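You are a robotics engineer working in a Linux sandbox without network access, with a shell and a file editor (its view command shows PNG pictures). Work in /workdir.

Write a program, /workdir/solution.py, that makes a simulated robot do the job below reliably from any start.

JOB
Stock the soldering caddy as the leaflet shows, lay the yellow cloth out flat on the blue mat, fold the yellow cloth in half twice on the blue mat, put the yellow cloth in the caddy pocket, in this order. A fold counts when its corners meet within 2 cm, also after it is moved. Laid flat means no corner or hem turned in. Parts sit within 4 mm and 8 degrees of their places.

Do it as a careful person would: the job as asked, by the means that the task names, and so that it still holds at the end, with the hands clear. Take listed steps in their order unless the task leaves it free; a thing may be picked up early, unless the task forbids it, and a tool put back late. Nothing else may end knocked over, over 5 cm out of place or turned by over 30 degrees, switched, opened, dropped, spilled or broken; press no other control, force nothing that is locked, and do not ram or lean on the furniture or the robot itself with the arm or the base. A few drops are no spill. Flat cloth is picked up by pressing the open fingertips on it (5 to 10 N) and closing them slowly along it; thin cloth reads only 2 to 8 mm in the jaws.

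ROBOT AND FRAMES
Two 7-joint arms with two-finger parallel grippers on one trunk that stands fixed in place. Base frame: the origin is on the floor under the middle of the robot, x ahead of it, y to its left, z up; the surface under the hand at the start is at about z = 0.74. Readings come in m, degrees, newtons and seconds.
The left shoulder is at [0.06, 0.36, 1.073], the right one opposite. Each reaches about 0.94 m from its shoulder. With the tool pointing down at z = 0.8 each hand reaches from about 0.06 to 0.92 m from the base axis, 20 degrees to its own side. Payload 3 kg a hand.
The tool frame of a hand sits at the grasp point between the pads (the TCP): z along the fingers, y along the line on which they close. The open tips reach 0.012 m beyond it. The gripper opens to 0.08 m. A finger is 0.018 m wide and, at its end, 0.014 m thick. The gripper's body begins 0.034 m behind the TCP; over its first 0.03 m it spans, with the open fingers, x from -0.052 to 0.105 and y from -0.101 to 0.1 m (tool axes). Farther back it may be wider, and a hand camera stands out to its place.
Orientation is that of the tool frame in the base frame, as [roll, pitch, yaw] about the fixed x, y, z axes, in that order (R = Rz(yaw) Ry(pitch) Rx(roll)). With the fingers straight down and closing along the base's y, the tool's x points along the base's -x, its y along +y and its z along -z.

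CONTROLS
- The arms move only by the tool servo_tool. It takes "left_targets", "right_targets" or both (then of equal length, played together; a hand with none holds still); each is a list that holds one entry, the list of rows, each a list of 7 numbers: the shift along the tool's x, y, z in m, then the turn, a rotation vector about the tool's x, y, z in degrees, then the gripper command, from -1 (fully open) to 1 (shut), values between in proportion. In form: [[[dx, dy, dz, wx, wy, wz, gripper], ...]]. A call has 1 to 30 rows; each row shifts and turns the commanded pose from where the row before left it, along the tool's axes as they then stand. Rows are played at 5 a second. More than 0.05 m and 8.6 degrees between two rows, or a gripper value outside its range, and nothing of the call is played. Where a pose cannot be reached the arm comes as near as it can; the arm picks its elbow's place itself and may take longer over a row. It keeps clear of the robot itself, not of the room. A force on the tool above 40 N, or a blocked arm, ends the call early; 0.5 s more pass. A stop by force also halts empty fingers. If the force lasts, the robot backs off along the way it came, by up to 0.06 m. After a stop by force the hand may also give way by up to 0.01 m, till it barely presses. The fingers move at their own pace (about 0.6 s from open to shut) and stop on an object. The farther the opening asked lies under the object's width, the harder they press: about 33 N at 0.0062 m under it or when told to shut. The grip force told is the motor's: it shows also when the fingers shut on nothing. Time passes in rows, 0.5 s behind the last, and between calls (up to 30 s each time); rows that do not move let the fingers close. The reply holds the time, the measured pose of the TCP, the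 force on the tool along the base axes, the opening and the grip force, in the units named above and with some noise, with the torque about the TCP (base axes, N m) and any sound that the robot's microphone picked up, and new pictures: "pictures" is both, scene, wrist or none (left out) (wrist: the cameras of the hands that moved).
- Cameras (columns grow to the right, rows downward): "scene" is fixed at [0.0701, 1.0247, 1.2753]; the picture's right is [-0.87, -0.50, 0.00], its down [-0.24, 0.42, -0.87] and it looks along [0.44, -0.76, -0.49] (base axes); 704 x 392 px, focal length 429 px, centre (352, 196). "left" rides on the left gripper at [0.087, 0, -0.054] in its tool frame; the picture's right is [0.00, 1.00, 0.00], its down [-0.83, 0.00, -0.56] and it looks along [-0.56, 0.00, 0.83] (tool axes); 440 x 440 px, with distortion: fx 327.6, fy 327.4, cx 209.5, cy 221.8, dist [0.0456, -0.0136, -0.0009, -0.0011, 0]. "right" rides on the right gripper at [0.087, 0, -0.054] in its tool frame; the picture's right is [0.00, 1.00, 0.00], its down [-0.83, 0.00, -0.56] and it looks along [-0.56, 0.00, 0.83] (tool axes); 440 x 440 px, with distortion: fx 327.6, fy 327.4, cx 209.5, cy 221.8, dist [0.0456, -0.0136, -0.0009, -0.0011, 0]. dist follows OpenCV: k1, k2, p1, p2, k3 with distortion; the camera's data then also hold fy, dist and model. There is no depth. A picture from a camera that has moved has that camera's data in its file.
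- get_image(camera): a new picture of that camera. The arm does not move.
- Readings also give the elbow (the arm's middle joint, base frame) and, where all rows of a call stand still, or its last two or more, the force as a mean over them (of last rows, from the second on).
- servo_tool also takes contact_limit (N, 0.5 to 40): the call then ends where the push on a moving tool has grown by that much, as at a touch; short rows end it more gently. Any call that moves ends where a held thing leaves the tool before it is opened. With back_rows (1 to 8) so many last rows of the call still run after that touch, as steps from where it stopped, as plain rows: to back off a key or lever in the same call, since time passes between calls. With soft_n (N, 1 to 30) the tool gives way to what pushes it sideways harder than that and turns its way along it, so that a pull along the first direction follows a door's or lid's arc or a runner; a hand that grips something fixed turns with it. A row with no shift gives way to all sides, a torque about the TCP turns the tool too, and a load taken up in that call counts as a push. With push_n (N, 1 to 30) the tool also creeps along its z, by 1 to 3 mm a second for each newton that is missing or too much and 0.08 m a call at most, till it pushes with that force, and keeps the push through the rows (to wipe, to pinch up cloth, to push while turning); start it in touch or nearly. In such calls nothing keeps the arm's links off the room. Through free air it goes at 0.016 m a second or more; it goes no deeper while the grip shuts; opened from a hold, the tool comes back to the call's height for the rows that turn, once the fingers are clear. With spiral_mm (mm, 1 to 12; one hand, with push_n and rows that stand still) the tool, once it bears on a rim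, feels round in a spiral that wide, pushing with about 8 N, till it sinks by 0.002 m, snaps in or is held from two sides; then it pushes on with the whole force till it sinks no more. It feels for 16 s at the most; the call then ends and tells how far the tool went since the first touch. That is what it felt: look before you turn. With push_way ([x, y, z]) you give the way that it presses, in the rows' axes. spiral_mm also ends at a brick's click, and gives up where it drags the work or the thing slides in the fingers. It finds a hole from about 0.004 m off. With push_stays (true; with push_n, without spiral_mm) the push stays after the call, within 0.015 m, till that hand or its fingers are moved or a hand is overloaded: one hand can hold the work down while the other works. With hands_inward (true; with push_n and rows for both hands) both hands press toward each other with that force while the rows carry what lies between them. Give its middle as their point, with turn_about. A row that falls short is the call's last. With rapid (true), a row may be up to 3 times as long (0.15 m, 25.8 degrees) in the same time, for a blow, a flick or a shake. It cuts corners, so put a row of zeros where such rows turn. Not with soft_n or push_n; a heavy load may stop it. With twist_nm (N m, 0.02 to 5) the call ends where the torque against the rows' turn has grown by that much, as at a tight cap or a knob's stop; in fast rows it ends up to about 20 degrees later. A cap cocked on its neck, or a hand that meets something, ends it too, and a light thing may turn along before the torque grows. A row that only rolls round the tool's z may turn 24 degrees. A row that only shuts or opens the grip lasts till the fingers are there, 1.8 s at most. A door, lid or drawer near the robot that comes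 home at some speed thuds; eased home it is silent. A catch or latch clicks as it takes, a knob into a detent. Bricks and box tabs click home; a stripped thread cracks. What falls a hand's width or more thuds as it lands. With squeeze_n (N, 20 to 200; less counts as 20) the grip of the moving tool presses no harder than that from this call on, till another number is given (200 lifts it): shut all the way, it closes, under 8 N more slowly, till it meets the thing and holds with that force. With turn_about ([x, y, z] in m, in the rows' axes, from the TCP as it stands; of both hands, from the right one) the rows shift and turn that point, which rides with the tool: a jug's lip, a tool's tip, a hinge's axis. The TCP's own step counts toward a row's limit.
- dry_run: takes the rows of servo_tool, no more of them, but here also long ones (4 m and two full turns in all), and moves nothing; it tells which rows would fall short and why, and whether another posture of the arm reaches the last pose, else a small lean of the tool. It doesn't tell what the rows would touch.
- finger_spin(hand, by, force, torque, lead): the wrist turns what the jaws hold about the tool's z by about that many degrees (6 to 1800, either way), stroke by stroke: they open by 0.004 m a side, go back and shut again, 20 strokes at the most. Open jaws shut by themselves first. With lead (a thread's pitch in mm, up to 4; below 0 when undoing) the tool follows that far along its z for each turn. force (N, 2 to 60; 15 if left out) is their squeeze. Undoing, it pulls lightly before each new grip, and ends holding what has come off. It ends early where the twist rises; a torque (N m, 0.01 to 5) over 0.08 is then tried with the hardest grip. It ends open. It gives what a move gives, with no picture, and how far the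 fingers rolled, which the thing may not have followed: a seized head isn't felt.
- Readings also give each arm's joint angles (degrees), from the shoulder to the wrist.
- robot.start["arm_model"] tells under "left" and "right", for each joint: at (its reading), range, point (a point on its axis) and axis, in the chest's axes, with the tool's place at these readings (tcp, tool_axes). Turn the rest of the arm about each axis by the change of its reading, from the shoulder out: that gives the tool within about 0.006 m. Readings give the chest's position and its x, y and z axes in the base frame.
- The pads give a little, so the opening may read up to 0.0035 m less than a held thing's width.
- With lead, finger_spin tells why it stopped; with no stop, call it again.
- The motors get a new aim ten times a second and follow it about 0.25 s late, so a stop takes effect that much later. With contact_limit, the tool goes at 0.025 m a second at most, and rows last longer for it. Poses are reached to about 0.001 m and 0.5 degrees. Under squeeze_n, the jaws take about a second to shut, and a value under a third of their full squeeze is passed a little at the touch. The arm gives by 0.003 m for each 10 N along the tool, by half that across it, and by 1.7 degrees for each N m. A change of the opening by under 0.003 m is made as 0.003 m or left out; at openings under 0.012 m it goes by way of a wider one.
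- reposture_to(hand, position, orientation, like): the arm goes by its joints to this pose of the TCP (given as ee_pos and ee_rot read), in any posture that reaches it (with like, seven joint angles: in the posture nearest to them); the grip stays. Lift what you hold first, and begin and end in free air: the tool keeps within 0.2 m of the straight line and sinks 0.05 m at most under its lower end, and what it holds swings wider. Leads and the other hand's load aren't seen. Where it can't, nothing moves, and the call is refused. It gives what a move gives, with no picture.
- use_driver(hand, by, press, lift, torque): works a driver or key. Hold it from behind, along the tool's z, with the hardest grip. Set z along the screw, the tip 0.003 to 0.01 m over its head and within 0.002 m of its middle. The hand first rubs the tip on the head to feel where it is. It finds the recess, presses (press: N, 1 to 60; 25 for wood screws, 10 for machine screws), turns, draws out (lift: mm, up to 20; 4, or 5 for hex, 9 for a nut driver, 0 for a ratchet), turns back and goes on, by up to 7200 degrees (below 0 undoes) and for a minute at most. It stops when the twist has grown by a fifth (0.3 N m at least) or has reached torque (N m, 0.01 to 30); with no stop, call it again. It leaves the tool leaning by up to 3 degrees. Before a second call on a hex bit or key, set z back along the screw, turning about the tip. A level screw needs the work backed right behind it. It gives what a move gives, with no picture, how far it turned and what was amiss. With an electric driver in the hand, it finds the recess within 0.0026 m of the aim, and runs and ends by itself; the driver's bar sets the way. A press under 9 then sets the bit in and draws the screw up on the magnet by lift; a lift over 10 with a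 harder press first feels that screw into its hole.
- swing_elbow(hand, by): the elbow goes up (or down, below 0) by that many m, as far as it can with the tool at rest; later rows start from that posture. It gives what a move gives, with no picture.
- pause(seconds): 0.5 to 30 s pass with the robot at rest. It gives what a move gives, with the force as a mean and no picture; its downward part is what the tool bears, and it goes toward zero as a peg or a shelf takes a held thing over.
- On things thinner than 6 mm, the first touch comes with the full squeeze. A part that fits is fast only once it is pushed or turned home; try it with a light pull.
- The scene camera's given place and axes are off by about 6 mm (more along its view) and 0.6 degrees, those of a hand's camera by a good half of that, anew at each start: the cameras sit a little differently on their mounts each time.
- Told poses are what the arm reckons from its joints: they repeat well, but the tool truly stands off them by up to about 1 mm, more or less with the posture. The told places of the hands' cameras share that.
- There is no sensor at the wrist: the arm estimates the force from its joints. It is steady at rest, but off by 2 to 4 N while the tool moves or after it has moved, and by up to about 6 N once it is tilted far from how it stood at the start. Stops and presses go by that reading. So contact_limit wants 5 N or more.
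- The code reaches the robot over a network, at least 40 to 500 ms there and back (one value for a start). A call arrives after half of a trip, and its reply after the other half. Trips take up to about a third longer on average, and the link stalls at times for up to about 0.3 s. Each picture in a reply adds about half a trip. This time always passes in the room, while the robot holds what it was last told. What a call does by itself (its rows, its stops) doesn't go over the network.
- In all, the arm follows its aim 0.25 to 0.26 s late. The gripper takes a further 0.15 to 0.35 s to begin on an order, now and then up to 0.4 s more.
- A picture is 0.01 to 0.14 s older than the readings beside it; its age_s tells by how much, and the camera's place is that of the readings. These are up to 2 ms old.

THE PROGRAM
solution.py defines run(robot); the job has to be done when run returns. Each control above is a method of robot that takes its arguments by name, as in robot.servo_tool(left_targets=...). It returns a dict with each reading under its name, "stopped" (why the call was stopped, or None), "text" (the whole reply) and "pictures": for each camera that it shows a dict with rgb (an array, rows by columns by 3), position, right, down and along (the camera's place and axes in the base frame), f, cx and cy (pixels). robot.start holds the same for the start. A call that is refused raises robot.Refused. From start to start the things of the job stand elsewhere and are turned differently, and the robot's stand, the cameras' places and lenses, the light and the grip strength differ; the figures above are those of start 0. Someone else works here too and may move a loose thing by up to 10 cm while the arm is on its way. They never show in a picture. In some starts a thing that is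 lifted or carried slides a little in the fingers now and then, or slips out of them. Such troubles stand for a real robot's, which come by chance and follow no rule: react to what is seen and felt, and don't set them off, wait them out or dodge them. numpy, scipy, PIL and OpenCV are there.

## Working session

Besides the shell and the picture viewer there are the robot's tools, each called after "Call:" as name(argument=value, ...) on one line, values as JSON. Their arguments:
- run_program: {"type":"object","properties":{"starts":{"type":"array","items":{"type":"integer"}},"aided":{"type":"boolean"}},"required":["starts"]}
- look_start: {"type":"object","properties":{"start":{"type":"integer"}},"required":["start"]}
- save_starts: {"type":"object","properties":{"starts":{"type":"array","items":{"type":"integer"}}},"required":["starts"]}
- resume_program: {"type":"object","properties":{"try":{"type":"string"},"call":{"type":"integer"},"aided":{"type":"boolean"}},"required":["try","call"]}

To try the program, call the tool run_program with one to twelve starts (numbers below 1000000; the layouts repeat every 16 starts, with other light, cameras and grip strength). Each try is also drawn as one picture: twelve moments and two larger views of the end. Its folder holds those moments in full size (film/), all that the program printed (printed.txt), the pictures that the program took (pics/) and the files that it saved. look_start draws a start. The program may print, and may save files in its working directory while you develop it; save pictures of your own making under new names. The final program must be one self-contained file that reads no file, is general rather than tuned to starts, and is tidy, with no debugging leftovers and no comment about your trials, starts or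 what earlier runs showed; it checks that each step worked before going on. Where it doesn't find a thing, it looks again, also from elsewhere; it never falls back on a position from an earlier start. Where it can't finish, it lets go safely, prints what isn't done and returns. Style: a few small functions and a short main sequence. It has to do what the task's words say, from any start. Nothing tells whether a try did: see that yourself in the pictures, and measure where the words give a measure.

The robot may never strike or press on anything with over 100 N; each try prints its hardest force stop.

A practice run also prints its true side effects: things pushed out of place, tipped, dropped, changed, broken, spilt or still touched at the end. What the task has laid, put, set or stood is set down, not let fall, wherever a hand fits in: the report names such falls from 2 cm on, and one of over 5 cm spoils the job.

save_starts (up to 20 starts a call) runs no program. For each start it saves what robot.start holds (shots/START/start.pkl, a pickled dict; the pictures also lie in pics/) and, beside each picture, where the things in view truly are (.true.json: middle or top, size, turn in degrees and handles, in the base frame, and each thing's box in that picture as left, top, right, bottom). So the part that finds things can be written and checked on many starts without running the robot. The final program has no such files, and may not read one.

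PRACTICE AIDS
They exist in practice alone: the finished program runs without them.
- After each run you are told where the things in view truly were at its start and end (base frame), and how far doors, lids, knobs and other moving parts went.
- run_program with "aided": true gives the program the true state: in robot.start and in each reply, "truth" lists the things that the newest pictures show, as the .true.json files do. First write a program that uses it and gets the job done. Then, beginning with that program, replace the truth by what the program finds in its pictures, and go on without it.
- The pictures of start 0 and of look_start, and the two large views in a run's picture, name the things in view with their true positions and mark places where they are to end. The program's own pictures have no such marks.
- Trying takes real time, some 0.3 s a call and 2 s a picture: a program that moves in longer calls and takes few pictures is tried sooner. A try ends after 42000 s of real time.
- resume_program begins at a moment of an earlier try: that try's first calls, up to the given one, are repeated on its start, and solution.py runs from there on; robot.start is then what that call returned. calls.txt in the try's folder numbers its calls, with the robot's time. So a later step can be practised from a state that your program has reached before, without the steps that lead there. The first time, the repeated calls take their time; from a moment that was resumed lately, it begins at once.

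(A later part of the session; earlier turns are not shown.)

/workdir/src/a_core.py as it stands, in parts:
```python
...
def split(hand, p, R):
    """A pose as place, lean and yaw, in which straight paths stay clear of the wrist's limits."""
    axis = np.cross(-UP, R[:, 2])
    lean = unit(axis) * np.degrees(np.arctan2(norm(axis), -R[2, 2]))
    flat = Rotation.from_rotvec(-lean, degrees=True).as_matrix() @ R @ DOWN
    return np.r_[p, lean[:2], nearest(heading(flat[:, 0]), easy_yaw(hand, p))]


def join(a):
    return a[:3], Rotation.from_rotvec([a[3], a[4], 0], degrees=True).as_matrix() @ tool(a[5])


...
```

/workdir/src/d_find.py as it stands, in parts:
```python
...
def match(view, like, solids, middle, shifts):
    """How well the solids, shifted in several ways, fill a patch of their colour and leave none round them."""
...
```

```bash
cd /workdir
cat seq.py; cat lg.sh; ls runs/028_start448 | head; grep -v "^state\|^close" runs/028_start448/log.txt | cut -c1-170 | head -70
```

```text
#!/usr/bin/env python3
# rectified overhead pictures (camera higher than 1.15) of each start of a run, one row per start
from off import *
rows=[];Z=int(sys.argv[2]) if len(sys.argv)>2 else 200
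for run in sorted(glob.glob('runs/'+sys.argv[1]+'*'),key=lambda r:(int(r.split('start')[1])//16,int(r.split('start')[1]))):
    s=int(run.split('start')[1]); b=np.array(start_truth(s)['caddy board']['centre'][:2])-[.185,.25]; ims=[]
    gx,gy=np.meshgrid(np.linspace(.44,-.03,Z),np.linspace(.03,-.44,Z),indexing='ij'); P=np.stack([gx+b[0],gy+b[1],gx*0+.742],-1)
    for f in pics(run)[1:]:
        v=view(f)
        if v.at[2]>1.15 and v.R[2,2]<-.85 and abs(v.at[1]-b[1]+.2)<.04:
            m=v.pixels(P).astype(np.float32); im=cv2.remap(cv2.GaussianBlur(v.rgb[:,:,::-1],(0,0),.6),m[...,0],m[...,1],cv2.INTER_LINEAR)
            cv2.putText(im,f'{s}:'+os.path.basename(f)[:3],(3,12),0,.4,(0,0,255),1); ims.append(im)
    rows.append(ims[int(sys.argv[4]) if len(sys.argv)>4 else 0:])
n=min(max(map(len,rows)),int(sys.argv[3]) if len(sys.argv)>3 else 9)
cv2.imwrite('v/m.png',np.vstack([np.hstack((r+[np.zeros((Z,Z,3),np.uint8)]*n)[:n]) for r in rows]))
#!/bin/bash
# lg.sh RUN START : compact log
grep -v -E 'survey|  top |^   seated|^  seated|unwind|STOP .*changed by as much' runs/$1_start$2/log.txt | sed -E 's/ w \(np.*//; s/ real [0-9]+//; s/ true tilt/ tt/; s/ gone \[\]//; s/, /,/g' | cut -c1-${3:-150}
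calls.txt
film
film.png
log.txt
pics
printed.txt
solution.py
VARIANT 0.045 0
  unwind right [-7.3, -17.3, -30.0, 130.4, -9.5, 64.9, -32.2] [-40.5, -14.8, 0.7, 130.6, 0.3, 64.2, -40.0]
  caddy 0.6647
  unwind left [-39.8, 4.0, 39.2, 119.1, -5.9, 45.2, -167.4] [-2.8, 3.0, 1.6, 119.2, -2.1, 44.9, -170.1]
caddy [0.5845, 0.2049, 0.7719] -0.0051 [0.0008, 0.0039, -0.0049, 0.0014, 0.0062, -0.0022]
  top swab box [0.127, -0.127] 0
   swab box survey 0.40 at [0.486, 0.417, 0.788] tilt 0 err [0.0, -0.4, 0.0] true tilt 0
   cleaner bottle survey 0.62 at [0.696, 0.386, 0.798] tilt 1 err [-1.7, -0.2, 1.7] true tilt 0
   flux bottle survey 0.65 at [0.764, 0.28, 0.781] tilt 3 err [-0.6, 0.0, 0.6] true tilt 0
   solder tube survey 0.54 at [0.534, 0.329, 0.791] tilt 1 err [-1.4, 0.0, 1.6] true tilt 0
  top braid box [0.052, -0.052, 0.0, -0.0] 0
   braid box survey 0.59 at [0.491, 0.319, 0.776] tilt 0 err [0.3, -0.5, 0.0] true tilt 0
   mask bottle survey 0.77 at [0.406, 0.283, 0.752] tilt 90 err [-1.5, 0.0, -0.0] true tilt 90
   tinner pot survey 0.61 at [0.554, 0.386, 0.768] tilt 0 err [-0.5, -0.2, 0.5] true tilt 0
   paste jar survey 0.80 at [0.619, 0.386, 0.772] tilt 0 err [-0.5, -0.2, 0.0] true tilt 0
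  unwind right [-0.5, 15.5, 40.6, 98.2, -10.6, 70.3, -37.2] [36.3, 12.0, -0.5, 98.6, 0.2, 69.5, -44.1]
right mount [-0.0023, -0.0076, -0.0006, -0.0045, 0.0029, -0.0027] 0.1612
  unwind right [18.3, -25.1, -52.0, 129.4, -21.5, 68.5, -22.9] [-40.6, -14.8, 0.8, 130.6, 0.1, 64.2, -39.8]
  unwind right [-20.0, -5.7, 27.7, 112.1, 3.6, 82.8, 6.7] [7.1, -5.1, 1.5, 112.2, 1.5, 82.5, 8.4]
  place [0.17, -0.175] 2.0 [0.009, 0.172, 0.095, 0.21, 0.008, 0.028, 0.228, 0.15, 0.21, 0.045, 0.211, 0.085, 0.224, 0.261, 0.197, 0.199]
  flat? 0.3153 [0.1818, 0.1721, 0.1579, 0.0922] [0.0034, 0.0032, 0.0, 0.0018] [0.0399, 0.0173, 0.0262, 0.0077]
  plan 0.1133 left [[0.6326, -0.2411], [0.5757, -0.3709]] 0.0605
pinched 1 bite 0.045 stretch [ 0.31 -0.01] t 110.4 real 450 | l [0.5962, -0.2463, 0.7562] F [0.7, -0.7, 5.1] w 0.0034 | r [0.545, -0.3513, 0.758] F [-4.5, -2.4, 9.8] w 0.
tightened 0.117 to 0.257 t 122.9 real 698 | l [0.6651, -0.1195, 1.0441] F [0.0, -4.1, -0.3] w 0.002 | r [0.6749, -0.3828, 1.0437] F [0.8, 2.0, -1.0] w 0.0036
let go flipped True way [-1.   -0.03] t 129.9 real 825 | l [0.4645, -0.1297, 0.7612] F [1.4, 0.2, 6.2] w 0.002 | r [0.4717, -0.3871, 0.7605] F [3.1, 2.9, 5.7] w 0.0036
  flat? 0.4601 [0.3224, 0.0588, 0.2793, 0.1206] [0.0183, 0.0032, 0.0, 0.0025] [0.0227, 0.015, 0.1049, 0.0309]
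  plan 0.9445 right [[0.4922, -0.1262], [0.6067, -0.2799]] 0.0748
pinched 1 bite 0.045 stretch [0.17 0.07] t 163.4 real 1108 | l [0.4685, -0.1571, 0.7553] F [1.3, -0.8, 4.5] w 0.0025 | r [0.5771, -0.3052, 0.7547] F [-4.5, -1.6, 12.0] w 
  STOP 172.3 stopped in row 8 (right hand): the force on the tool changed by as much as was asked; the commanded pose now lies on the row's line, as far along as t
tightened 0.184 to 0.200 t 172.3 real 1269 | l [0.6656, -0.1487, 1.0416] F [-0.9, -4.3, 0.3] w 0.0025 | r [0.6725, -0.3549, 1.0425] F [-0.4, 2.5, -1.2] w 0.0034
let go flipped True way [-1.   -0.03] t 179.5 real 1393 | l [0.4627, -0.1767, 0.7606] F [-3.9, 0.3, 7.7] w 0.0025 | r [0.4711, -0.3768, 0.7576] F [1.2, 0.5, 0.9] w 0.0034
  unwind right [-71.9, -20.7, 71.8, 111.5, 18.8, 85.9, -6.3] [5.9, -4.9, 2.6, 112.0, 2.0, 82.8, 8.0]
  flat? 0.6803 [0.2418, 0.2246, 0.2813, 0.2567] [0.0, 0.0034, 0.0043, 0.0036] [0.0137, 0.0447, 0.0207, 0.0066]
  plan 1.6025 right [[0.6441, -0.1452], [0.6873, -0.3862]] 0.1119
pinched 1 bite 0.045 stretch [0.29 0.13] t 217.6 real 1617 | l [0.6076, -0.1615, 0.7536] F [-0.5, -0.9, 5.0] w 0.0036 | r [0.6505, -0.3876, 0.7541] F [2.4, -1.6, 4.4] w 0
  STOP 226.2 stopped in row 10 (right hand): the force on the tool changed by as much as was asked; the commanded pose now lies on the row's line, as far along as 
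tightened 0.230 to 0.259 t 226.2 real 1746 | l [0.6641, -0.1191, 1.0422] F [-0.9, -2.9, 0.1] w 0.0036 | r [0.6735, -0.3843, 1.0419] F [-1.2, 2.8, -0.9] w 0.0025
let go flipped True way [-1.   -0.03] t 233.3 real 1848 | l [0.4618, -0.1286, 0.7574] F [0.2, -2.4, 0.4] w 0.0036 | r [0.4717, -0.3885, 0.757] F [0.5, -1.8, -0.3] w 0.002
  flat? 0.9644 [0.2888, 0.2707, 0.2951, 0.2785] [0.0026, 0.0006, 0.0037, 0.0031] [0.0149, 0.0056, 0.008, 0.0047]
  plan 2.2378 right [[0.712, -0.12], [0.7026, -0.3807]] 0.1382
pinched 1 bite 0.045 stretch [0.31 0.14] t 263.4 real 1987 | l [0.6774, -0.1163, 0.7537] F [1.7, -1.6, 5.1] w 0.0031 | r [0.6673, -0.3723, 0.7539] F [-1.9, 0.8, 4.1] w 0.
let go flipped True way [-1.   -0.03] t 276.0 real 2066 | l [0.462, -0.1308, 0.7572] F [-0.4, -1.3, 0.5] w 0.002 | r [0.4704, -0.3864, 0.7579] F [-2.0, -0.2, 3.7] w 0.003
  unwind right [-24.6, -5.8, 31.9, 111.9, 4.1, 83.2, 6.5] [7.3, -4.9, 1.3, 111.9, 1.5, 83.0, 8.4]
  flat? 0.9717 [0.2812, 0.2958, 0.2995, 0.2689] [0.0046, 0.0074, 0.0034, 0.0022] [0.0107, 0.0075, 0.0066, 0.0148]
  plan 0.8468 left [[0.7259, -0.1391], [0.7243, -0.3124]] 0.0878
pinched 1 bite 0.045 stretch [0.32 0.16] t 314.9 real 2195 | l [0.6904, -0.146, 0.7551] F [-1.5, -0.3, 4.7] w 0.0031 | r [0.6889, -0.3084, 0.7552] F [-0.4, 1.3, 6.1] w 0.
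  STOP 322.3 stopped in row 5 (left hand): the force on the tool changed by as much as was asked; the commanded pose now lies on the row's line, as far along as th
tightened 0.162 to 0.162 t 322.3 real 2235 | l [0.6657, -0.1672, 1.0443] F [0.5, -3.9, 0.3] w 0.0031 | r [0.6726, -0.3349, 1.0434] F [-0.6, 0.8, 0.4] w 0.0025
let go flipped True way [-1.   -0.03] t 330.1 real 2277 | l [0.4628, -0.1415, 0.7582] F [-0.1, -1.2, 0.0] w 0.0031 | r [0.4682, -0.3028, 0.7585] F [0.9, -2.2, -0.6] w 0.0
  unwind right [-42.9, -8.0, 48.8, 112.1, 6.7, 83.2, 4.0] [6.1, -5.0, 2.4, 112.0, 1.9, 82.7, 8.1]
  flat? 0.9721 [0.2887, 0.2699, 0.294, 0.2832] [0.0021, 0.0009, 0.0056, 0.0019] [0.0164, 0.0064, 0.0115, 0.0061]
  plan 1.0905 right [[0.4318, -0.2665], [0.4535, -0.395]] 0.071
  SHORT 355.6 {'left': [0.003, 0.001, 0.002, -0.322, -0.114, 0.401]}
  STOP 364.2 stopped in row 15 (right hand): the force on the tool passed its limit at 46 N (the readings are from after the stop); the commanded pose is now the m
pinched 1 bite 0.045 stretch [ 0.22 -0.01] t 366.5 real 2374 | l [0.4651, -0.2637, 0.7567] F [-0.1, -1.4, 2.1] w 0.002 | r [0.4842, -0.3833, 0.7568] F [-0.4, -1.7, -0.3] 
  STOP 374.3 stopped in row 6 (left hand): the force on the tool changed by as much as was asked; the commanded pose now lies on the row's line, as far along as th
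tightened 0.121 to 0.124 t 374.3 real 2426 | l [0.6656, -0.1862, 1.044] F [0.0, -4.2, -0.3] w 0.0017 | r [0.6724, -0.3158, 1.0442] F [-0.7, 2.6, -1.0] w 0.0022
let go flipped False way [-1.   -0.03] t 381.9 real 2484 | l [0.4701, -0.2517, 0.7599] F [1.8, -2.8, 3.6] w 0.0017 | r [0.4748, -0.3789, 0.7624] F [6.5, 1.0, 7.9] w 0.002
  unwind left [28.5, -1.3, -26.1, 128.0, -0.9, 53.3, -57.0] [28.5, -1.4, -26.1, 128.1, -0.9, 53.3, -57.1]
  flat? 0.6608 [0.1559, 0.3119, 0.2386, 0.2661] [0.0026, 0.0108, 0.0055, 0.0033] [0.0047, 0.0274, 0.0084, 0.0062]
  plan 0.4136 right [[0.458, -0.2491], [0.4513, -0.3786]] 0.0589
pinched 1 bite 0.045 stretch [ 0.24 -0.02] t 427.7 real 2659 | l [0.4934, -0.2575, 0.756] F [-3.8, -1.6, 8.2] w 0.0039 | r [0.4846, -0.3648, 0.7561] F [-1.2, 0.0, 4.4] w 
  STOP 435.6 stopped in row 7 (right hand): the force on the tool changed by as much as was asked; the commanded pose now lies on the row's line, as far along as t
tightened 0.108 to 0.118 t 435.6 real 2718 | l [0.6666, -0.1891, 1.0455] F [0.1, -3.4, 0.4] w 0.0031 | r [0.6709, -0.3135, 1.0441] F [-1.0, 0.0, -1.2] w 0.0031
let go flipped False way [-1.   -0.03] t 443.3 real 2784 | l [0.4683, -0.2571, 0.7584] F [0.1, -2.2, 0.9] w 0.0031 | r [0.4712, -0.3782, 0.7589] F [-1.1, 0.7, 0.1] w 0.00
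  unwind left [39.2, -1.7, -36.7, 128.3, -1.4, 53.2, -56.7] [9.8, -1.3, -7.6, 128.0, -0.3, 53.4, -57.7]
  flat? 0.6969 [0.1659, 0.3002, 0.2653, 0.2645] [0.0024, 0.0055, 0.0058, 0.0072] [0.012, 0.033, 0.0225, 0.008]
  sweep right [0.7322, -0.1443]
pinched 1 bite 0.045 stretch [0.21] t 474.9 real 2902 | r [0.7031, -0.1652, 0.754] F [-1.0, -1.7, 6.0] w 0.0022
  SHORT 481.1 {'right': [-0.0, -0.001, -0.004, -0.0, -0.0, 0.1]}
```

```bash
cd /workdir && ./seq.py 028 165 11 && for s in 448 450 454 465 468 483 488 491 509 511; do echo "== $s"; grep -E "^state|flat\?|plan|sweep" runs/028_start$s/log.txt | python3 -c "
import sys,re,ast
o=''
for l in sys.stdin:
    if l.startswith('state'):
        m=re.match(r'state (\[\[.*\]\]) open (\S+) top (\S+)',l); c=ast.literal_eval(m[1]); o+=' | %.2f top%d z%s'%(float(m[2]),(float(m[3])-.74)*1000,','.join(str(round((p[2]-.74)*1000)) for p in c))
    elif 'plan' in l: o+=' P%.1f'%float(l.split()[1])
    elif 'sweep' in l: o+=' S'
print(o)"; done
```

```text
== 448
 | 0.32 top51 z2,1,1,1 | 0.32 top51 z2,1,1,1 P0.1 | 0.47 top38 z1,3,3,2 P0.9 | 0.68 top32 z16,2,1,12 P1.6 | 0.96 top27 z21,1,17,1 P2.2 | 0.97 top20 z1,20,1,12 P0.8 | 0.97 top21 z15,1,10,1 P1.1 | 0.66 top35 z9,1,16,1 P0.4 | 0.71 top22 z10,14,19,1 S | 0.45 top36 z12,4,10,12 P0.0 | 0.71 top32 z12,1,19,4 P0.2
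== 450
 | 0.29 top53 z5,1,1,1 | 0.29 top53 z5,1,1,1 S | 0.42 top43 z4,1,2,1 P0.1 | 0.33 top45 z4,11,11,8 S | 0.44 top38 z8,1,1,1 P0.2 | 0.57 top38 z6,1,12,17 P0.8 | 0.93 top17 z1,1,11,1 P1.2 | 0.96 top14 z7,10,4,12
== 454
 | 0.24 top58 z2,1,1,9 | 0.24 top58 z2,1,1,9 S | 0.40 top36 z1,7,1,10 S | 0.37 top36 z1,1,1,8 P0.3 | 0.70 top26 z1,1,1,6 P0.8 | 0.77 top40 z33,3,40,10 P1.2 | 0.98 top14 z1,1,1,1 P1.8 | 0.95 top15 z1,1,1,1
== 465
 | 0.28 top55 z4,1,1,1 | 0.28 top55 z4,1,1,1 S | 0.32 top38 z1,1,1,1 P-0.1 | 0.54 top34 z1,1,10,10 P1.1 | 0.92 top33 z1,1,1,9 P0.9 | 0.87 top22 z1,1,1,7 P1.8 | 0.87 top25 z12,20,7,15 P1.2 | 0.93 top17 z1,1,0,1 P2.5 | 0.88 top18 z12,18,4,12 P2.4 | 0.98 top14 z1,1,8,13 P2.9 | 0.97 top17 z15,17,1,1 P1.5
== 468
 | 0.32 top50 z3,1,1,11 | 0.32 top50 z3,1,1,11 S | 0.35 top38 z1,1,2,1 P0.2 | 0.60 top30 z10,1,1,3 P0.6 | 0.80 top45 z1,45,10,9 P0.9 | 0.77 top45 z1,45,10,18 P-0.1 | 0.81 top25 z13,4,1,14 P-0.2
== 483
 | 0.22 top76 z1,1,1,20 | 0.22 top76 z1,1,1,20 S | 0.37 top31 z8,7,1,1 P-0.1 | 0.50 top32 z1,9,1,1 P0.6 | 0.91 top21 z2,1,1,7 P2.1 | 0.98 top20 z11,5,20,1
== 488
 | 0.25 top62 z9,1,1,1 | 0.25 top62 z9,1,1,1 S | 0.29 top53 z2,1,1,1 S | 0.41 top38 z36,13,4,21 S | 0.45 top42 z20,1,5,26 P0.4 | 0.20 top85 z1,1,1,2 S | 0.42 top32 z6,9,1,1 P0.5 | 0.51 top23 z4,4,1,5 P0.3 | 0.42 top41 z13,23,14,3 P0.1 | 0.35 top43 z1,10,1,6 P0.7 | 0.47 top26 z2,10,1,10 S
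== 491
 | 0.20 top74 z1,1,3,4 | 0.20 top74 z1,1,3,4 S | 0.32 top36 z2,2,1,1 P0.7 | 0.56 top32 z2,1,1,1 P1.2 | 0.98 top21 z5,21,18,1 P1.3 | 0.98 top17 z1,1,1,14
== 509
 | 0.27 top57 z1,1,1,15 | 0.27 top57 z1,1,1,15 S | 0.35 top60 z1,7,5,1 P0.0 | 0.37 top39 z20,1,16,4 P0.5 | 0.65 top35 z1,6,15,17 P0.5 | 0.70 top26 z5,21,9,1 P1.2 | 0.91 top21 z2,20,19,18 P1.0 | 0.93 top27 z6,1,1,1 P1.7 | 0.96 top22 z11,21,6,22 P1.3 | 0.97 top26 z1,1,6,1 P1.6 | 0.98 top21 z8,21,5,21 P1.3
== 511
 | 0.31 top52 z3,1,1,1 | 0.31 top52 z3,1,1,1 S | 0.30 top41 z28,1,1,9 P-0.1 | 0.44 top38 z1,1,15,2 S | 0.32 top53 z1,1,1,1 P-0.1 | 0.33 top36 z1,1,1,1 P0.7 | 0.55 top36 z11,1,30,6 P0.6 | 0.56 top54 z1,1,1,32 P0.5 | 0.31 top38 z10,1,5,5 P0.2 | 0.47 top30 z1,21,5,1 P0.7 | 0.67 top25 z1,6,20,22 P0.9[ WARN:0@6.924] global loadsave.cpp:1063 imwrite_ Unsupported depth image for selected encoder is fallbacked to CV_8U.
```

View /workdir/v/m.png

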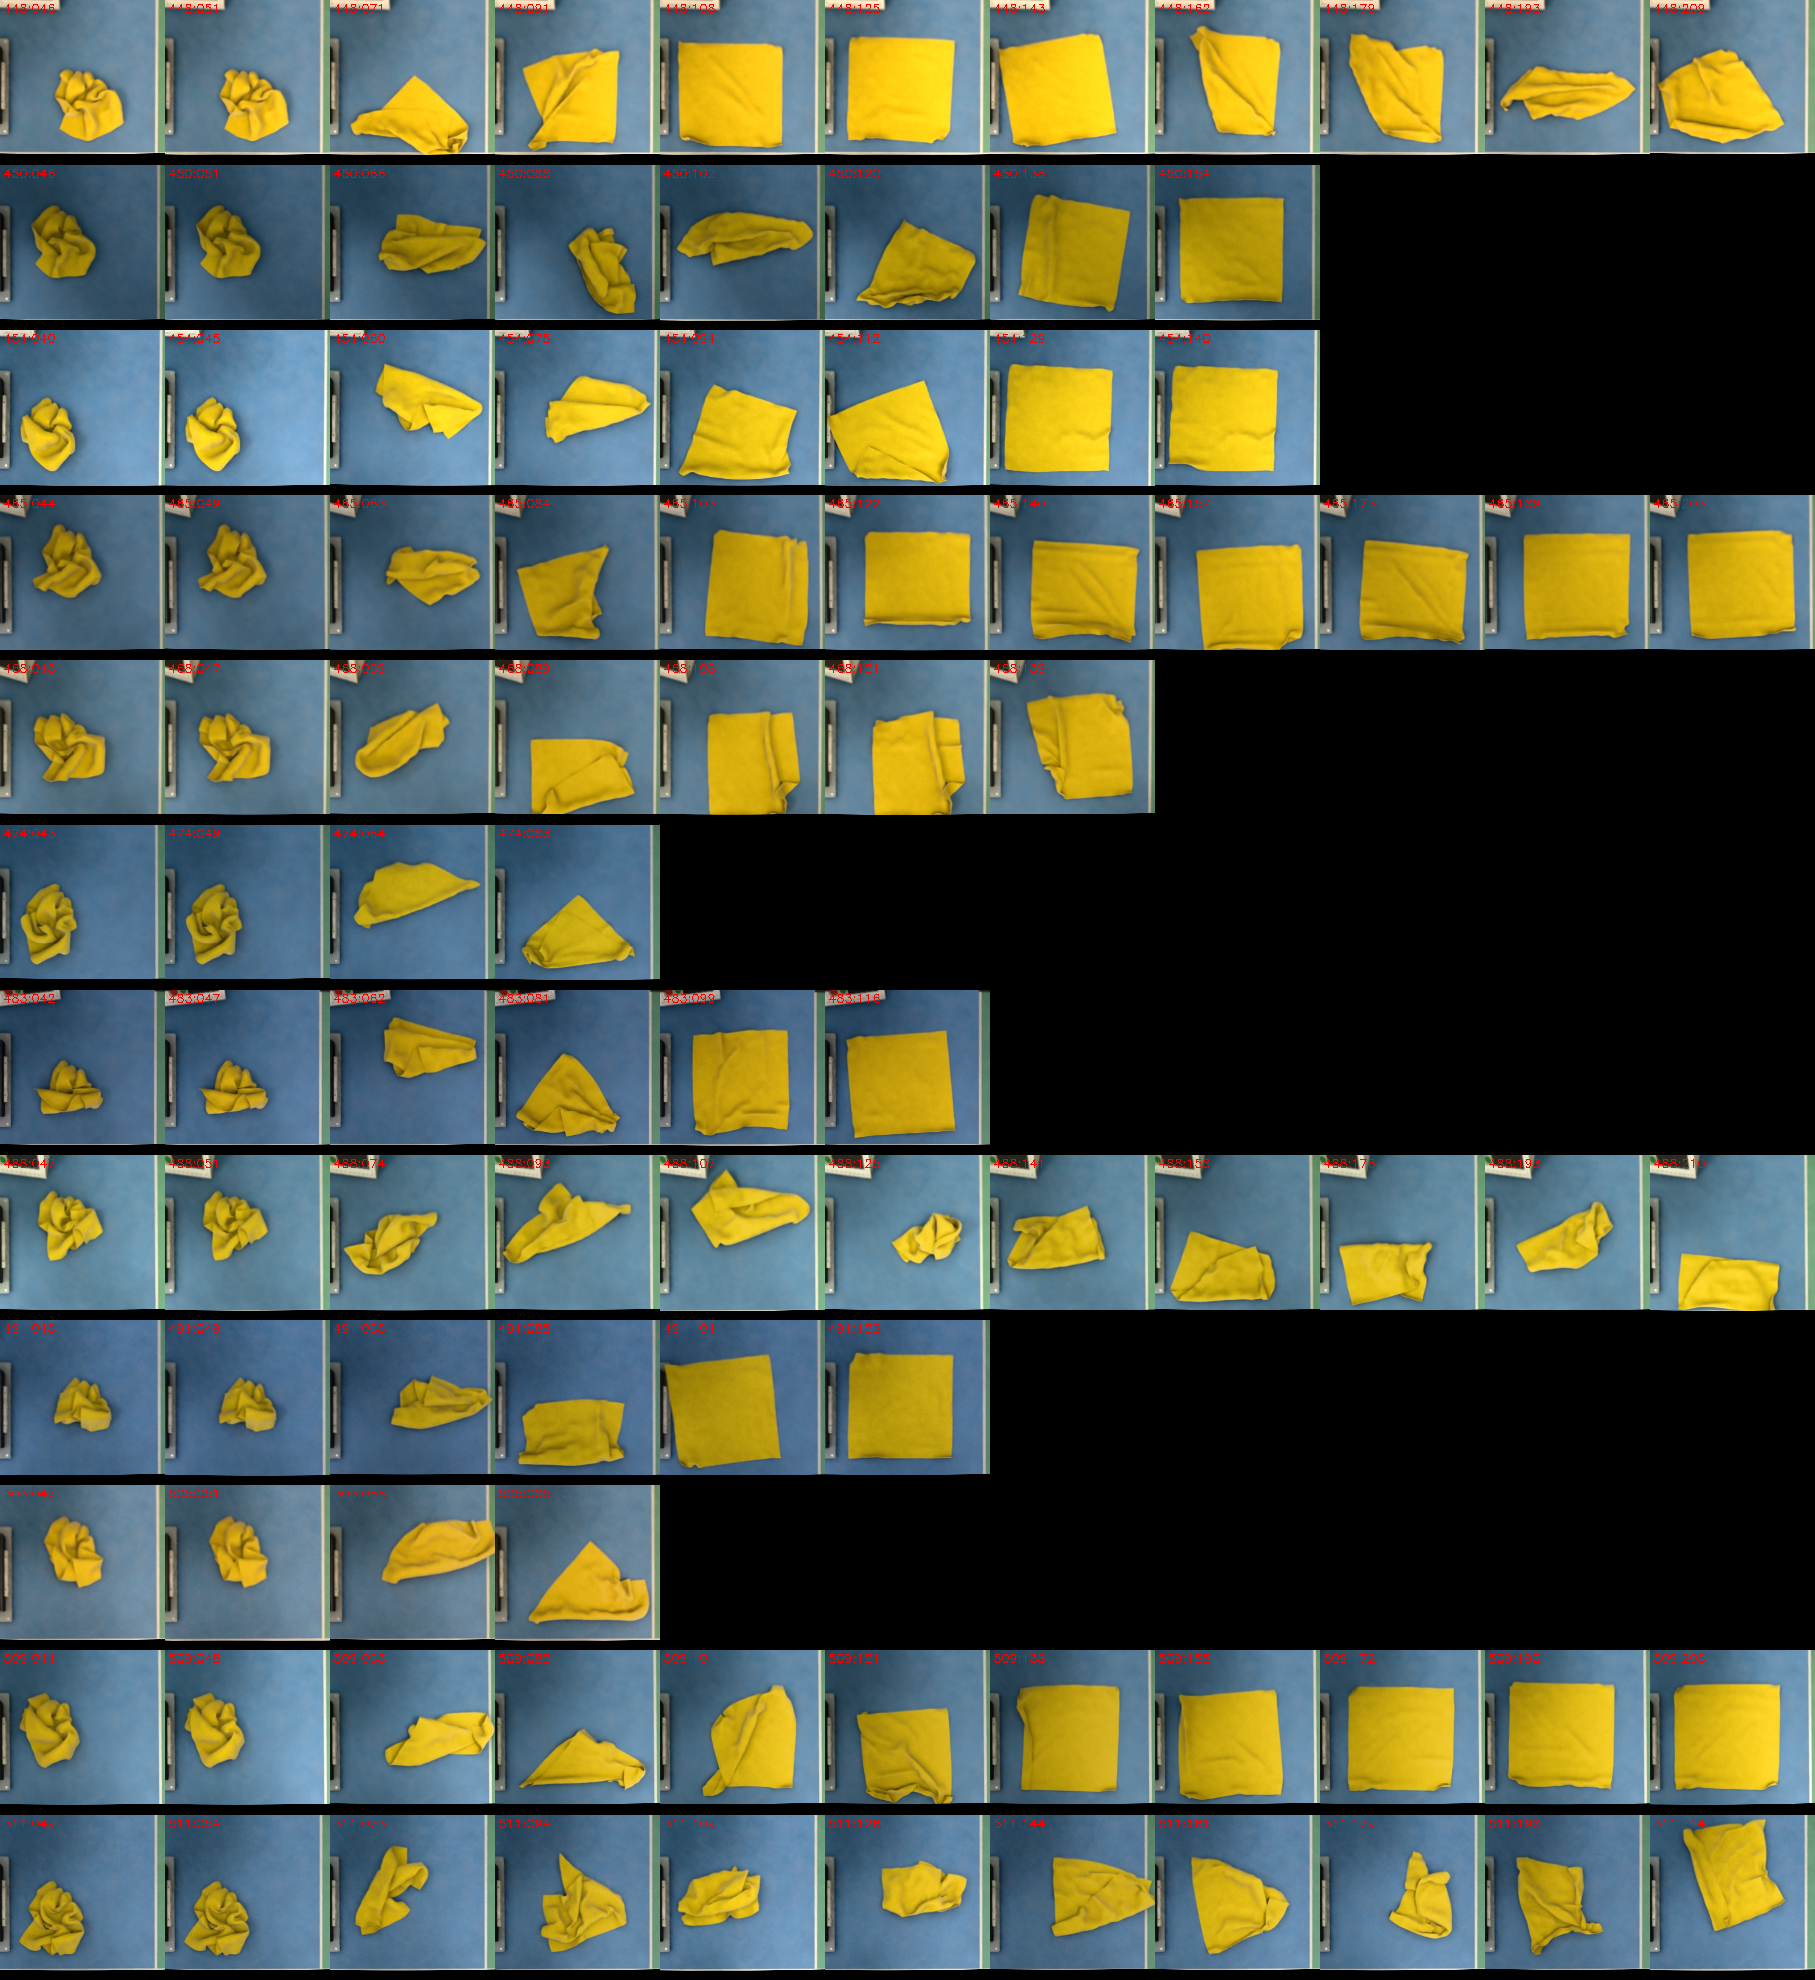

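```bash
cd /workdir && for s in 450 454 483 491; do echo "== $s"; sed -n '/^FLAT/,$p' runs/028_start$s/log.txt | grep -v -E "^close|^state|unwind|  true|^end|place|margins" | sed -E 's/ real [0-9]+//; s/ F \[[^]]*\]//g; s/, /,/g; s/\| ([lr]) \[[^]]*\]/\1/g' | cut -c1-190; done
```

```text
== 450
FLAT 377.0
FLAT gaps [0.274,0.285,0.288,0.293,0.395,0.411] z [7.0,10.0,4.0,12.0]
pinched 1 bite 0.045 stretch [0.22 0.14] t 395.2 l w 0.0027 r w 0.0035
  below [0.5225,-0.0908] [[0.6286,0.0115],[0.3753,-0.1279]]
let go flipped True way [-0.48  0.88] t 411.9 l w 0.0025 r w 0.0037
ONCE gaps [0.021,0.033,0.277,0.28,0.288,0.288] z [2.0,4.0,1.0,3.0]
  EST [0.006,-0.009] true along [-0.021,-0.031] lateral [0.002,-0.01] lower err [[0.008,-0.011],[0.001,-0.002]]
nudged [ 0.42  -0.115] by [ 0.007 -0.032] t 441.6 l w 0.0
  SHORT 449.7 {'left': [0.003,-0.0,-0.002,-0.15,0.26,-0.1]}
ONCE gaps [0.013,0.024,0.281,0.286,0.286,0.291] z [5.0,8.0,1.0,13.0]
  EST [0.005,-0.029] true along [-0.023,0.001] lateral [0.005,0.005] lower err [[0.009,-0.008],[0.001,-0.003]]
nudged [ 0.596 -0.019] by [ 0.016 -0.017] t 474.1 l w 0.0
ONCE gaps [0.004,0.009,0.283,0.285,0.287,0.288] z [11.0,9.0,1.0,8.0]
  EST [-0.024,-0.024] true along [-0.002,-0.005] lateral [-0.003,-0.002] lower err [[0.009,-0.007],[0.001,-0.003]]
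pinched 2 bite 0.045 stretch [0.14 0.22] t 504.0 l w 0.0053 r w 0.0063
let go flipped True way [-0.89 -0.46] t 509.9 l w 0.0045 r w 0.0037
TWICE gaps [0.007,0.027,0.039,0.04,0.059,0.06] z [1.0,12.0,1.0,1.0]
  EST [0.051,0.047] true along -0.048 lateral 0.003 rel [[-0.001,-0.002],[-0.001,0.005],[0.058,0.003],[0.036,-0.006]]
nudged [ 0.396 -0.17 ] by [0.04  0.026] t 551.8 l w 0.0
  SHORT 560.0 {'left': [-0.003,-0.002,0.002,0.137,-0.036,0.2]}
TWICE gaps [0.007,0.022,0.022,0.049,0.049,0.06] z [8.0,20.0,1.0,1.0]
  EST [0.055,0.027] true along -0.019 lateral -0.001 rel [[-0.001,-0.002],[-0.002,0.004],[0.047,0.005],[-0.012,-0.002]]
nudged [ 0.42  -0.152] by [0.017 0.009] t 585.6 l w 0.0
TWICE gaps [0.007,0.025,0.026,0.042,0.043,0.063] z [8.0,17.0,1.0,3.0]
  EST [0.051,0.015] true along -0.011 lateral -0.001 rel [[-0.001,-0.002],[-0.002,0.004],[0.04,0.003],[-0.022,0.001]]
  stack 0.1108 left
  SHORT 611.3 {'left': [0.003,0.001,-0.003,0.185,-0.239,0.543]}
pinched 4 bite 0.045 stretch [0.19] t 621.9 l w 0.004
  pocket room 0.03999999910593033
let go flipped True way [-1.  0.] t 632.6 l w 0.0032
POCKET gaps [0.007,0.015,0.02,0.044,0.059,0.063] z [16.0,17.0,21.0,21.0]
END t 648.7 l w 0.08 r w 0.0795
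== 454
FLAT 283.1
FLAT gaps [0.267,0.282,0.285,0.288,0.392,0.402] z [1.0,1.0,1.0,1.0]
pinched 1 bite 0.045 stretch [0.33 0.12] t 297.7 l w 0.0038 r w 0.0038
  below [0.465,-0.3029] [[0.4845,-0.1607],[0.3401,-0.4159]]
let go flipped True way [-0.87  0.49] t 311.0 l w 0.0024 r w 0.0032
ONCE gaps [0.018,0.025,0.273,0.273,0.288,0.288] z [1.0,17.0,8.0,1.0]
  EST [-0.013,0.004] true along [-0.011,-0.016] lateral [0.015,0.0] lower err [[0.003,-0.003],[-0.001,-0.007]]
nudged [ 0.486 -0.219] by [0.017 0.008] t 337.8 l w 0.0
  SHORT 343.4 {'left': [-0.001,-0.0,0.003,-0.259,-0.151,0.2]}
ONCE gaps [0.023,0.023,0.28,0.281,0.286,0.288] z [1.0,23.0,7.0,1.0]
  EST [-0.021,0.001] true along [0.006,-0.021] lateral [0.002,-0.007] lower err [[0.003,-0.003],[-0.001,-0.007]]
nudged [ 0.382 -0.384] by [ 0.015 -0.017] t 356.3 l w 0.0
ONCE gaps [0.018,0.023,0.281,0.284,0.286,0.288] z [1.0,23.0,11.0,1.0]
  EST [-0.023,-0.013] true along [0.007,-0.014] lateral [0.003,-0.005] lower err [[0.003,-0.003],[-0.001,-0.007]]
nudged [ 0.387 -0.39 ] by [ 0.01  -0.011] t 377.7 l w 0.0
ONCE gaps [0.015,0.023,0.281,0.285,0.285,0.288] z [1.0,23.0,12.0,1.0]
  EST [-0.024,-0.021] true along [0.007,-0.01] lateral [0.004,-0.003] lower err [[0.003,-0.003],[-0.001,-0.007]]
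  STOP 399.7 stopped in row 14 (right hand): the held thing left the tool; the commanded pose is now the measured one
pinched 2 bite 0.045 stretch [0.17 0.12] t 401.1 l w 0.0053 r w 0.0053
let go flipped True way [-0.66 -0.75] t 406.8 l w 0.0032 r w 0.0032
  SHORT 418.1 {'left': [-0.186,-0.718,-0.204,-9.153,-10.461,18.412]}
  SHORT 419.6 {'left': [-0.184,-0.713,-0.202,-8.952,-10.51,17.948]}
  SHORT 420.4 {'left': [-0.184,-0.713,-0.202,-8.952,-10.51,17.948]}
TWICE gaps [0.018,0.037,0.041,0.045,0.047,0.053] z [24.0,-8.0,6.0,1.0]
  EST [0.093,0.026] true along -0.04 lateral 0.01 rel [[0.01,-0.0],[0.005,0.016],[0.048,-0.011],[0.047,0.007]]
nudged [ 0.391 -0.414] by [0.012 0.04 ] t 435.3 l w 0.0
TWICE gaps [0.015,0.027,0.031,0.031,0.039,0.044] z [25.0,-1.0,6.0,1.0]
  EST [0.032,0.018] true along -0.016 lateral 0.019 rel [[0.01,-0.0],[0.003,0.012],[0.037,-0.015],[0.008,-0.012]]
  SHORT 451.9 {'right': [0.003,0.002,-0.001,-0.0,0.1,0.2]}
nudged [ 0.414 -0.398] by [-0.008  0.023] t 459.9 l w 0.0
TWICE gaps [0.015,0.027,0.029,0.033,0.039,0.045] z [27.0,-1.0,7.0,1.0]
  EST [0.037,0.018] true along -0.02 lateral 0.017 rel [[0.01,-0.0],[0.004,0.012],[0.04,-0.014],[0.014,-0.007]]
  stack -0.0136 left
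pinched 4 bite 0.045 stretch [0.35] t 484.1 l w 0.0088
  pocket room 0.035999998450279236
let go flipped True way [-1.  0.] t 493.1 l w 0.0084
POCKET gaps [0.053,0.141,0.159,0.177,0.189,0.226] z [15.0,11.0,1.0,30.0]
END t 507.7 l w 0.0801 r w 0.0801
== 483
FLAT 220.9
FLAT gaps [0.277,0.288,0.292,0.292,0.401,0.411] z [11.0,5.0,20.0,1.0]
pinched 1 bite 0.045 stretch [0.24 0.07] t 236.3 l w 0.0032 r w 0.0117
  below [0.4281,-0.2417] [[0.4797,-0.1028],[0.3031,-0.3319]]
let go flipped True way [-0.79  0.61] t 249.1 l w 0.0031 r w 0.0118
ONCE gaps [0.027,0.041,0.27,0.273,0.29,0.29] z [4.0,1.0,17.0,5.0]
  EST [0.039,-0.038] true along [-0.03,0.026] lateral [0.024,-0.003] lower err [[0.003,-0.002],[0.003,-0.001]]
nudged [ 0.451 -0.156] by [ 0.038 -0.001] t 269.0 l w 0.0
  SHORT 274.7 {'left': [-0.002,-0.001,0.002,0.173,0.101,0.2]}
ONCE gaps [0.024,0.034,0.273,0.28,0.292,0.299] z [6.0,1.0,29.0,5.0]
  EST [-0.058,-0.086] true along [0.018,0.013] lateral [-0.007,-0.02] lower err [[0.003,-0.003],[0.003,0.0]]
nudged [ 0.38  -0.327] by [-0.023 -0.007] t 290.4 l w 0.0
ONCE gaps [0.013,0.036,0.284,0.288,0.289,0.291] z [2.0,1.0,30.0,5.0]
  EST [-0.035,-0.024] true along [0.02,0.012] lateral [0.004,-0.005] lower err [[0.002,-0.002],[0.004,-0.001]]
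nudged [ 0.503 -0.173] by [-0.013  0.016] t 309.4 l w 0.0
ONCE gaps [0.013,0.025,0.286,0.288,0.289,0.291] z [2.0,1.0,26.0,5.0]
  EST [-0.031,-0.026] true along [-0.002,0.012] lateral [0.003,-0.004] lower err [[0.002,-0.002],[0.004,-0.001]]
pinched 2 bite 0.045 stretch [0.11 0.09] t 335.9 l w 0.0066 r w 0.0051
let go flipped True way [-0.68 -0.74] t 341.1 l w 0.0062 r w 0.0046
  SHORT 348.6 {'left': [-0.202,-0.698,-0.15,-9.635,-10.158,16.112]}
  SHORT 352.5 {'left': [-0.003,0.001,0.002,0.087,0.05,0.1]}
TWICE gaps [0.011,0.023,0.031,0.123,0.134,0.149] z [1.0,20.0,3.0,5.0]
  EST [0.011,-0.001] true along 0.024 lateral 0.049 rel [[0.005,-0.019],[-0.003,-0.026],[0.027,-0.016],[-0.074,-0.125]]
  SHORT 368.1 {'right': [0.003,0.001,0.002,-0.5,0.098,0.2]}
nudged [ 0.424 -0.339] by [-0.053  0.012] t 379.4 l w 0.0
TWICE gaps [0.008,0.031,0.039,0.092,0.099,0.121] z [1.0,6.0,-22.0,5.0]
  EST [0.023,-0.122] true along 0.018 lateral 0.032 rel [[0.005,-0.019],[-0.001,-0.023],[0.022,-0.008],[-0.055,-0.098]]
nudged [ 0.406 -0.333] by [-0.037  0.007] t 401.1 l w 0.0
  SHORT 408.0 {'left': [-0.003,-0.0,0.002,0.0,-0.0,0.3]}
TWICE gaps [0.007,0.036,0.042,0.079,0.085,0.111] z [2.0,5.0,-26.0,5.0]
  EST [0.034,-0.127] true along 0.015 lateral 0.026 rel [[0.005,-0.019],[-0.001,-0.022],[0.022,-0.006],[-0.048,-0.086]]
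  stack 0.026 left
pinched 4 bite 0.045 stretch [0.3] t 425.6 l w 0.0048
  pocket room 0.023000000044703484
let go flipped True way [-0.71 -0.71] t 435.3 l w 0.0043
POCKET gaps [0.009,0.017,0.023,0.031,0.046,0.051] z [23.0,15.0,19.0,26.0]
END t 445.9 l w 0.08 r w 0.08
== 491
FLAT 242.9
FLAT gaps [0.272,0.288,0.29,0.292,0.389,0.419] z [1.0,1.0,1.0,14.0]
pinched 1 bite 0.045 stretch [0.29 0.13] t 256.4 l w 0.0101 r w 0.0058
  below [0.4862,-0.1994] [[0.5461,-0.05],[0.345,-0.2609]]
let go flipped True way [-0.72  0.69] t 268.9 l w 0.0022 r w 0.0026
ONCE gaps [0.022,0.032,0.267,0.275,0.282,0.292] z [16.0,15.0,1.0,6.0]
  EST [-0.005,-0.033] true along [0.027,-0.01] lateral [0.011,-0.017] lower err [[0.006,-0.004],[0.004,-0.002]]
  SHORT 292.0 {'left': [0.003,0.001,-0.001,0.201,-0.097,0.061]}
nudged [ 0.561 -0.128] by [-0.012  0.026] t 296.4 l w 0.0
ONCE gaps [0.016,0.023,0.273,0.277,0.287,0.292] z [6.0,15.0,1.0,8.0]
  EST [-0.021,-0.033] true along [0.006,-0.017] lateral [0.004,-0.015] lower err [[0.006,-0.005],[0.003,-0.002]]
nudged [ 0.397 -0.241] by [ 0.002 -0.023] t 320.2 l w 0.0
ONCE gaps [0.021,0.028,0.272,0.276,0.288,0.292] z [10.0,14.0,1.0,2.0]
  EST [-0.01,0.013] true along [0.004,-0.026] lateral [0.016,-0.006] lower err [[0.006,-0.004],[0.005,-0.002]]
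nudged [ 0.382 -0.242] by [ 0.015 -0.022] t 346.7 l w 0.0
ONCE gaps [0.007,0.029,0.266,0.27,0.292,0.297] z [16.0,14.0,1.0,10.0]
  EST [-0.028,-0.029] true along [0.001,-0.002] lateral [0.026,0.004] lower err [[0.006,-0.004],[0.003,0.0]]
pinched 2 bite 0.045 stretch [0.12 0.16] t 372.2 l w 0.0079 r w 0.0062
let go flipped True way [-0.71 -0.71] t 377.3 l w 0.0067 r w 0.0046
  SHORT 385.9 {'left': [0.003,0.0,-0.001,-0.223,-0.013,-0.0]}
TWICE gaps [0.011,0.017,0.027,0.032,0.032,0.033] z [2.0,7.0,24.0,1.0]
  EST [0.012,-0.014] true along -0.003 lateral 0.013 rel [[0.002,0.005],[0.012,0.019],[-0.004,-0.002],[0.024,-0.0]]
nudged [ 0.407 -0.268] by [-0.007  0.011] t 405.8 l w 0.0
TWICE gaps [0.01,0.017,0.026,0.026,0.028,0.028] z [1.0,7.0,26.0,1.0]
  EST [0.007,-0.013] true along 0.003 lateral 0.006 rel [[0.002,0.005],[0.012,0.019],[-0.005,0.0],[0.014,0.01]]
  stack 0.0195 left
pinched 4 bite 0.045 stretch [0.31] t 432.9 l w 0.006
  pocket room 0.023000000044703484
let go flipped True way [-0.71 -0.71] t 442.6 l w 0.0053
POCKET gaps [0.012,0.024,0.026,0.03,0.036,0.041] z [15.0,30.0,15.0,20.0]
END t 454.4 l w 0.0799 r w 0.0775
```

```bash
cd /workdir && cat off.py m.py | head -60; grep -n "get_image" runs/028_start491/calls.txt | tail -14 | cut -c1-100; ls runs/028_start491/pics/*.png | tail -48 | xargs -n1 basename | tr '\n' ' '
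```

```text
# offline helpers: load solution.py as a module, load saved pictures as shots
import json,glob,os,cv2,numpy as np,importlib.util,sys
os.makedirs('/tmp/off',exist_ok=True); _c=os.getcwd(); os.chdir('/tmp/off')
spec=importlib.util.spec_from_file_location('S','/workdir/solution.py'); S=importlib.util.module_from_spec(spec); spec.loader.exec_module(S); os.chdir(_c)
def shot(f):
    j=json.load(open(f[:-3]+'json')); d={k:(np.array(v) if isinstance(v,list) else v) for k,v in j.items()}
    d['rgb']=np.ascontiguousarray(cv2.imread(f)[:,:,::-1]); return d
def view(f): return S.View(shot(f),np.zeros(6))
def start_truth(s):
    T={}
    for f in glob.glob(f'/workdir/shots/{s%16}/pics/*.true.json'):
        d=json.load(open(f)); d=d if isinstance(d,list) else d.get('things',d)
        for t in d: T[t['name']]=t
    return T
def pics(run,cam='right'): return sorted(glob.glob(run+f'/pics/*{cam}.png'),key=lambda f:int(os.path.basename(f).split('_')[0]))
def grid(ims,cols,out='/workdir/v/m.png'):
    ims=list(ims)
    while len(ims)%cols: ims.append(ims[0]*0)
    cv2.imwrite(out,np.vstack([np.hstack(ims[i:i+cols]) for i in range(0,len(ims),cols)]))
def wview(f,opening=.08,mount=np.zeros(6)):
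    s=shot(f); C=np.c_[s['right'],s['down'],s['along']]; T=np.array([[0,1,0],[-.829,0,-.559],[-.559,0,.829]]).T
    R=S.Rotation.from_matrix(C@T.T).as_matrix(); p=s['position']-R@S.LENS
    v=S.View(s,mount,p+S.fingers(opening)@R.T); v.tool=(p,R); return v
def draw(v,solids,im=None,k=2,col=(0,255,255)):
    if im is None: im=cv2.resize(v.shot['rgb'][:,:,::-1],None,fx=k,fy=k,interpolation=cv2.INTER_CUBIC)
    for c in solids: cv2.polylines(im,[cv2.convexHull(np.int32(((v.pixels(c)+.5)*k-.5)*16))],True,col,1,cv2.LINE_AA,shift=4)
    return im
#!/usr/bin/env python3
# montage: m.py RUNPREFIX [from to] [cols] [scale] [filter]
import sys,glob,cv2,numpy as np,os
run=sorted(glob.glob('runs/'+sys.argv[1]+'*'))[0]
a=int(sys.argv[2]) if len(sys.argv)>2 else 1; b=int(sys.argv[3]) if len(sys.argv)>3 else 9999
cols=int(sys.argv[4]) if len(sys.argv)>4 else 4; sc=float(sys.argv[5]) if len(sys.argv)>5 else .8
flt=sys.argv[6] if len(sys.argv)>6 else ''
ims=[]
for f in sorted(glob.glob(run+'/pics/*.png'),key=lambda f:(int(os.path.basename(f).split('_')[0]),f)):
    n=os.path.basename(f); k=int(n.split('_')[0])
    if not a<=k<=b or flt not in n: continue
    im=cv2.imread(f)
    if 'scene' in n:
        h=int(im.shape[0]*440/im.shape[1]); im=np.vstack([cv2.resize(im,(440,h),interpolation=cv2.INTER_AREA),np.zeros((440-h,440,3),np.uint8)])
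    else: im=im[::-1,::-1]
    im=cv2.resize(im,None,fx=sc,fy=sc,interpolation=cv2.INTER_AREA if sc<1 else cv2.INTER_CUBIC)
    cv2.putText(im,n[:-4],(3,im.shape[0]-5),0,.45,(0,255,255),1); ims.append(im)
while len(ims)%cols: ims.append(ims[0]*0)
cv2.imwrite('v/m.png',np.vstack([np.hstack(ims[i:i+cols]) for i in range(0,len(ims),cols)]))
39:39 83.5 s get_image
51:51 106.4 s get_image
65:65 159.4 s get_image
80:80 200.5 s get_image
96:96 243.0 s get_image
104:104 264.0 s get_image
105:105 264.2 s get_image
112:112 281.7 s get_image
123:123 306.5 s get_image
133:133 332.7 s get_image
143:143 357.6 s get_image
157:157 394.8 s get_image
165:165 416.7 s get_image
178:178 454.5 s get_image
091_left.png 091_right.png 092_left.png 092_right.png 095_left.png 095_right.png 097_left.png 097_right.png 104_right.png 110_left.png 110_right.png 111_left.png 111_right.png 113_left.png 113_right.png 116_left.png 116_right.png 123_right.png 129_left.png 129_right.png 130_left.png 130_right.png 131_left.png 131_right.png 132_left.png 133_right.png 135_left.png 135_right.png 137_left.png 137_right.png 141_right.png 154_right.png 165_right.png 177_right.png 182_left.png 182_right.png 183_left.png 183_right.png 185_left.png 185_right.png 192_right.png 201_right.png 207_left.png 208_left.png 209_left.png 210_left.png 212_left.png 216_right.png 
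```

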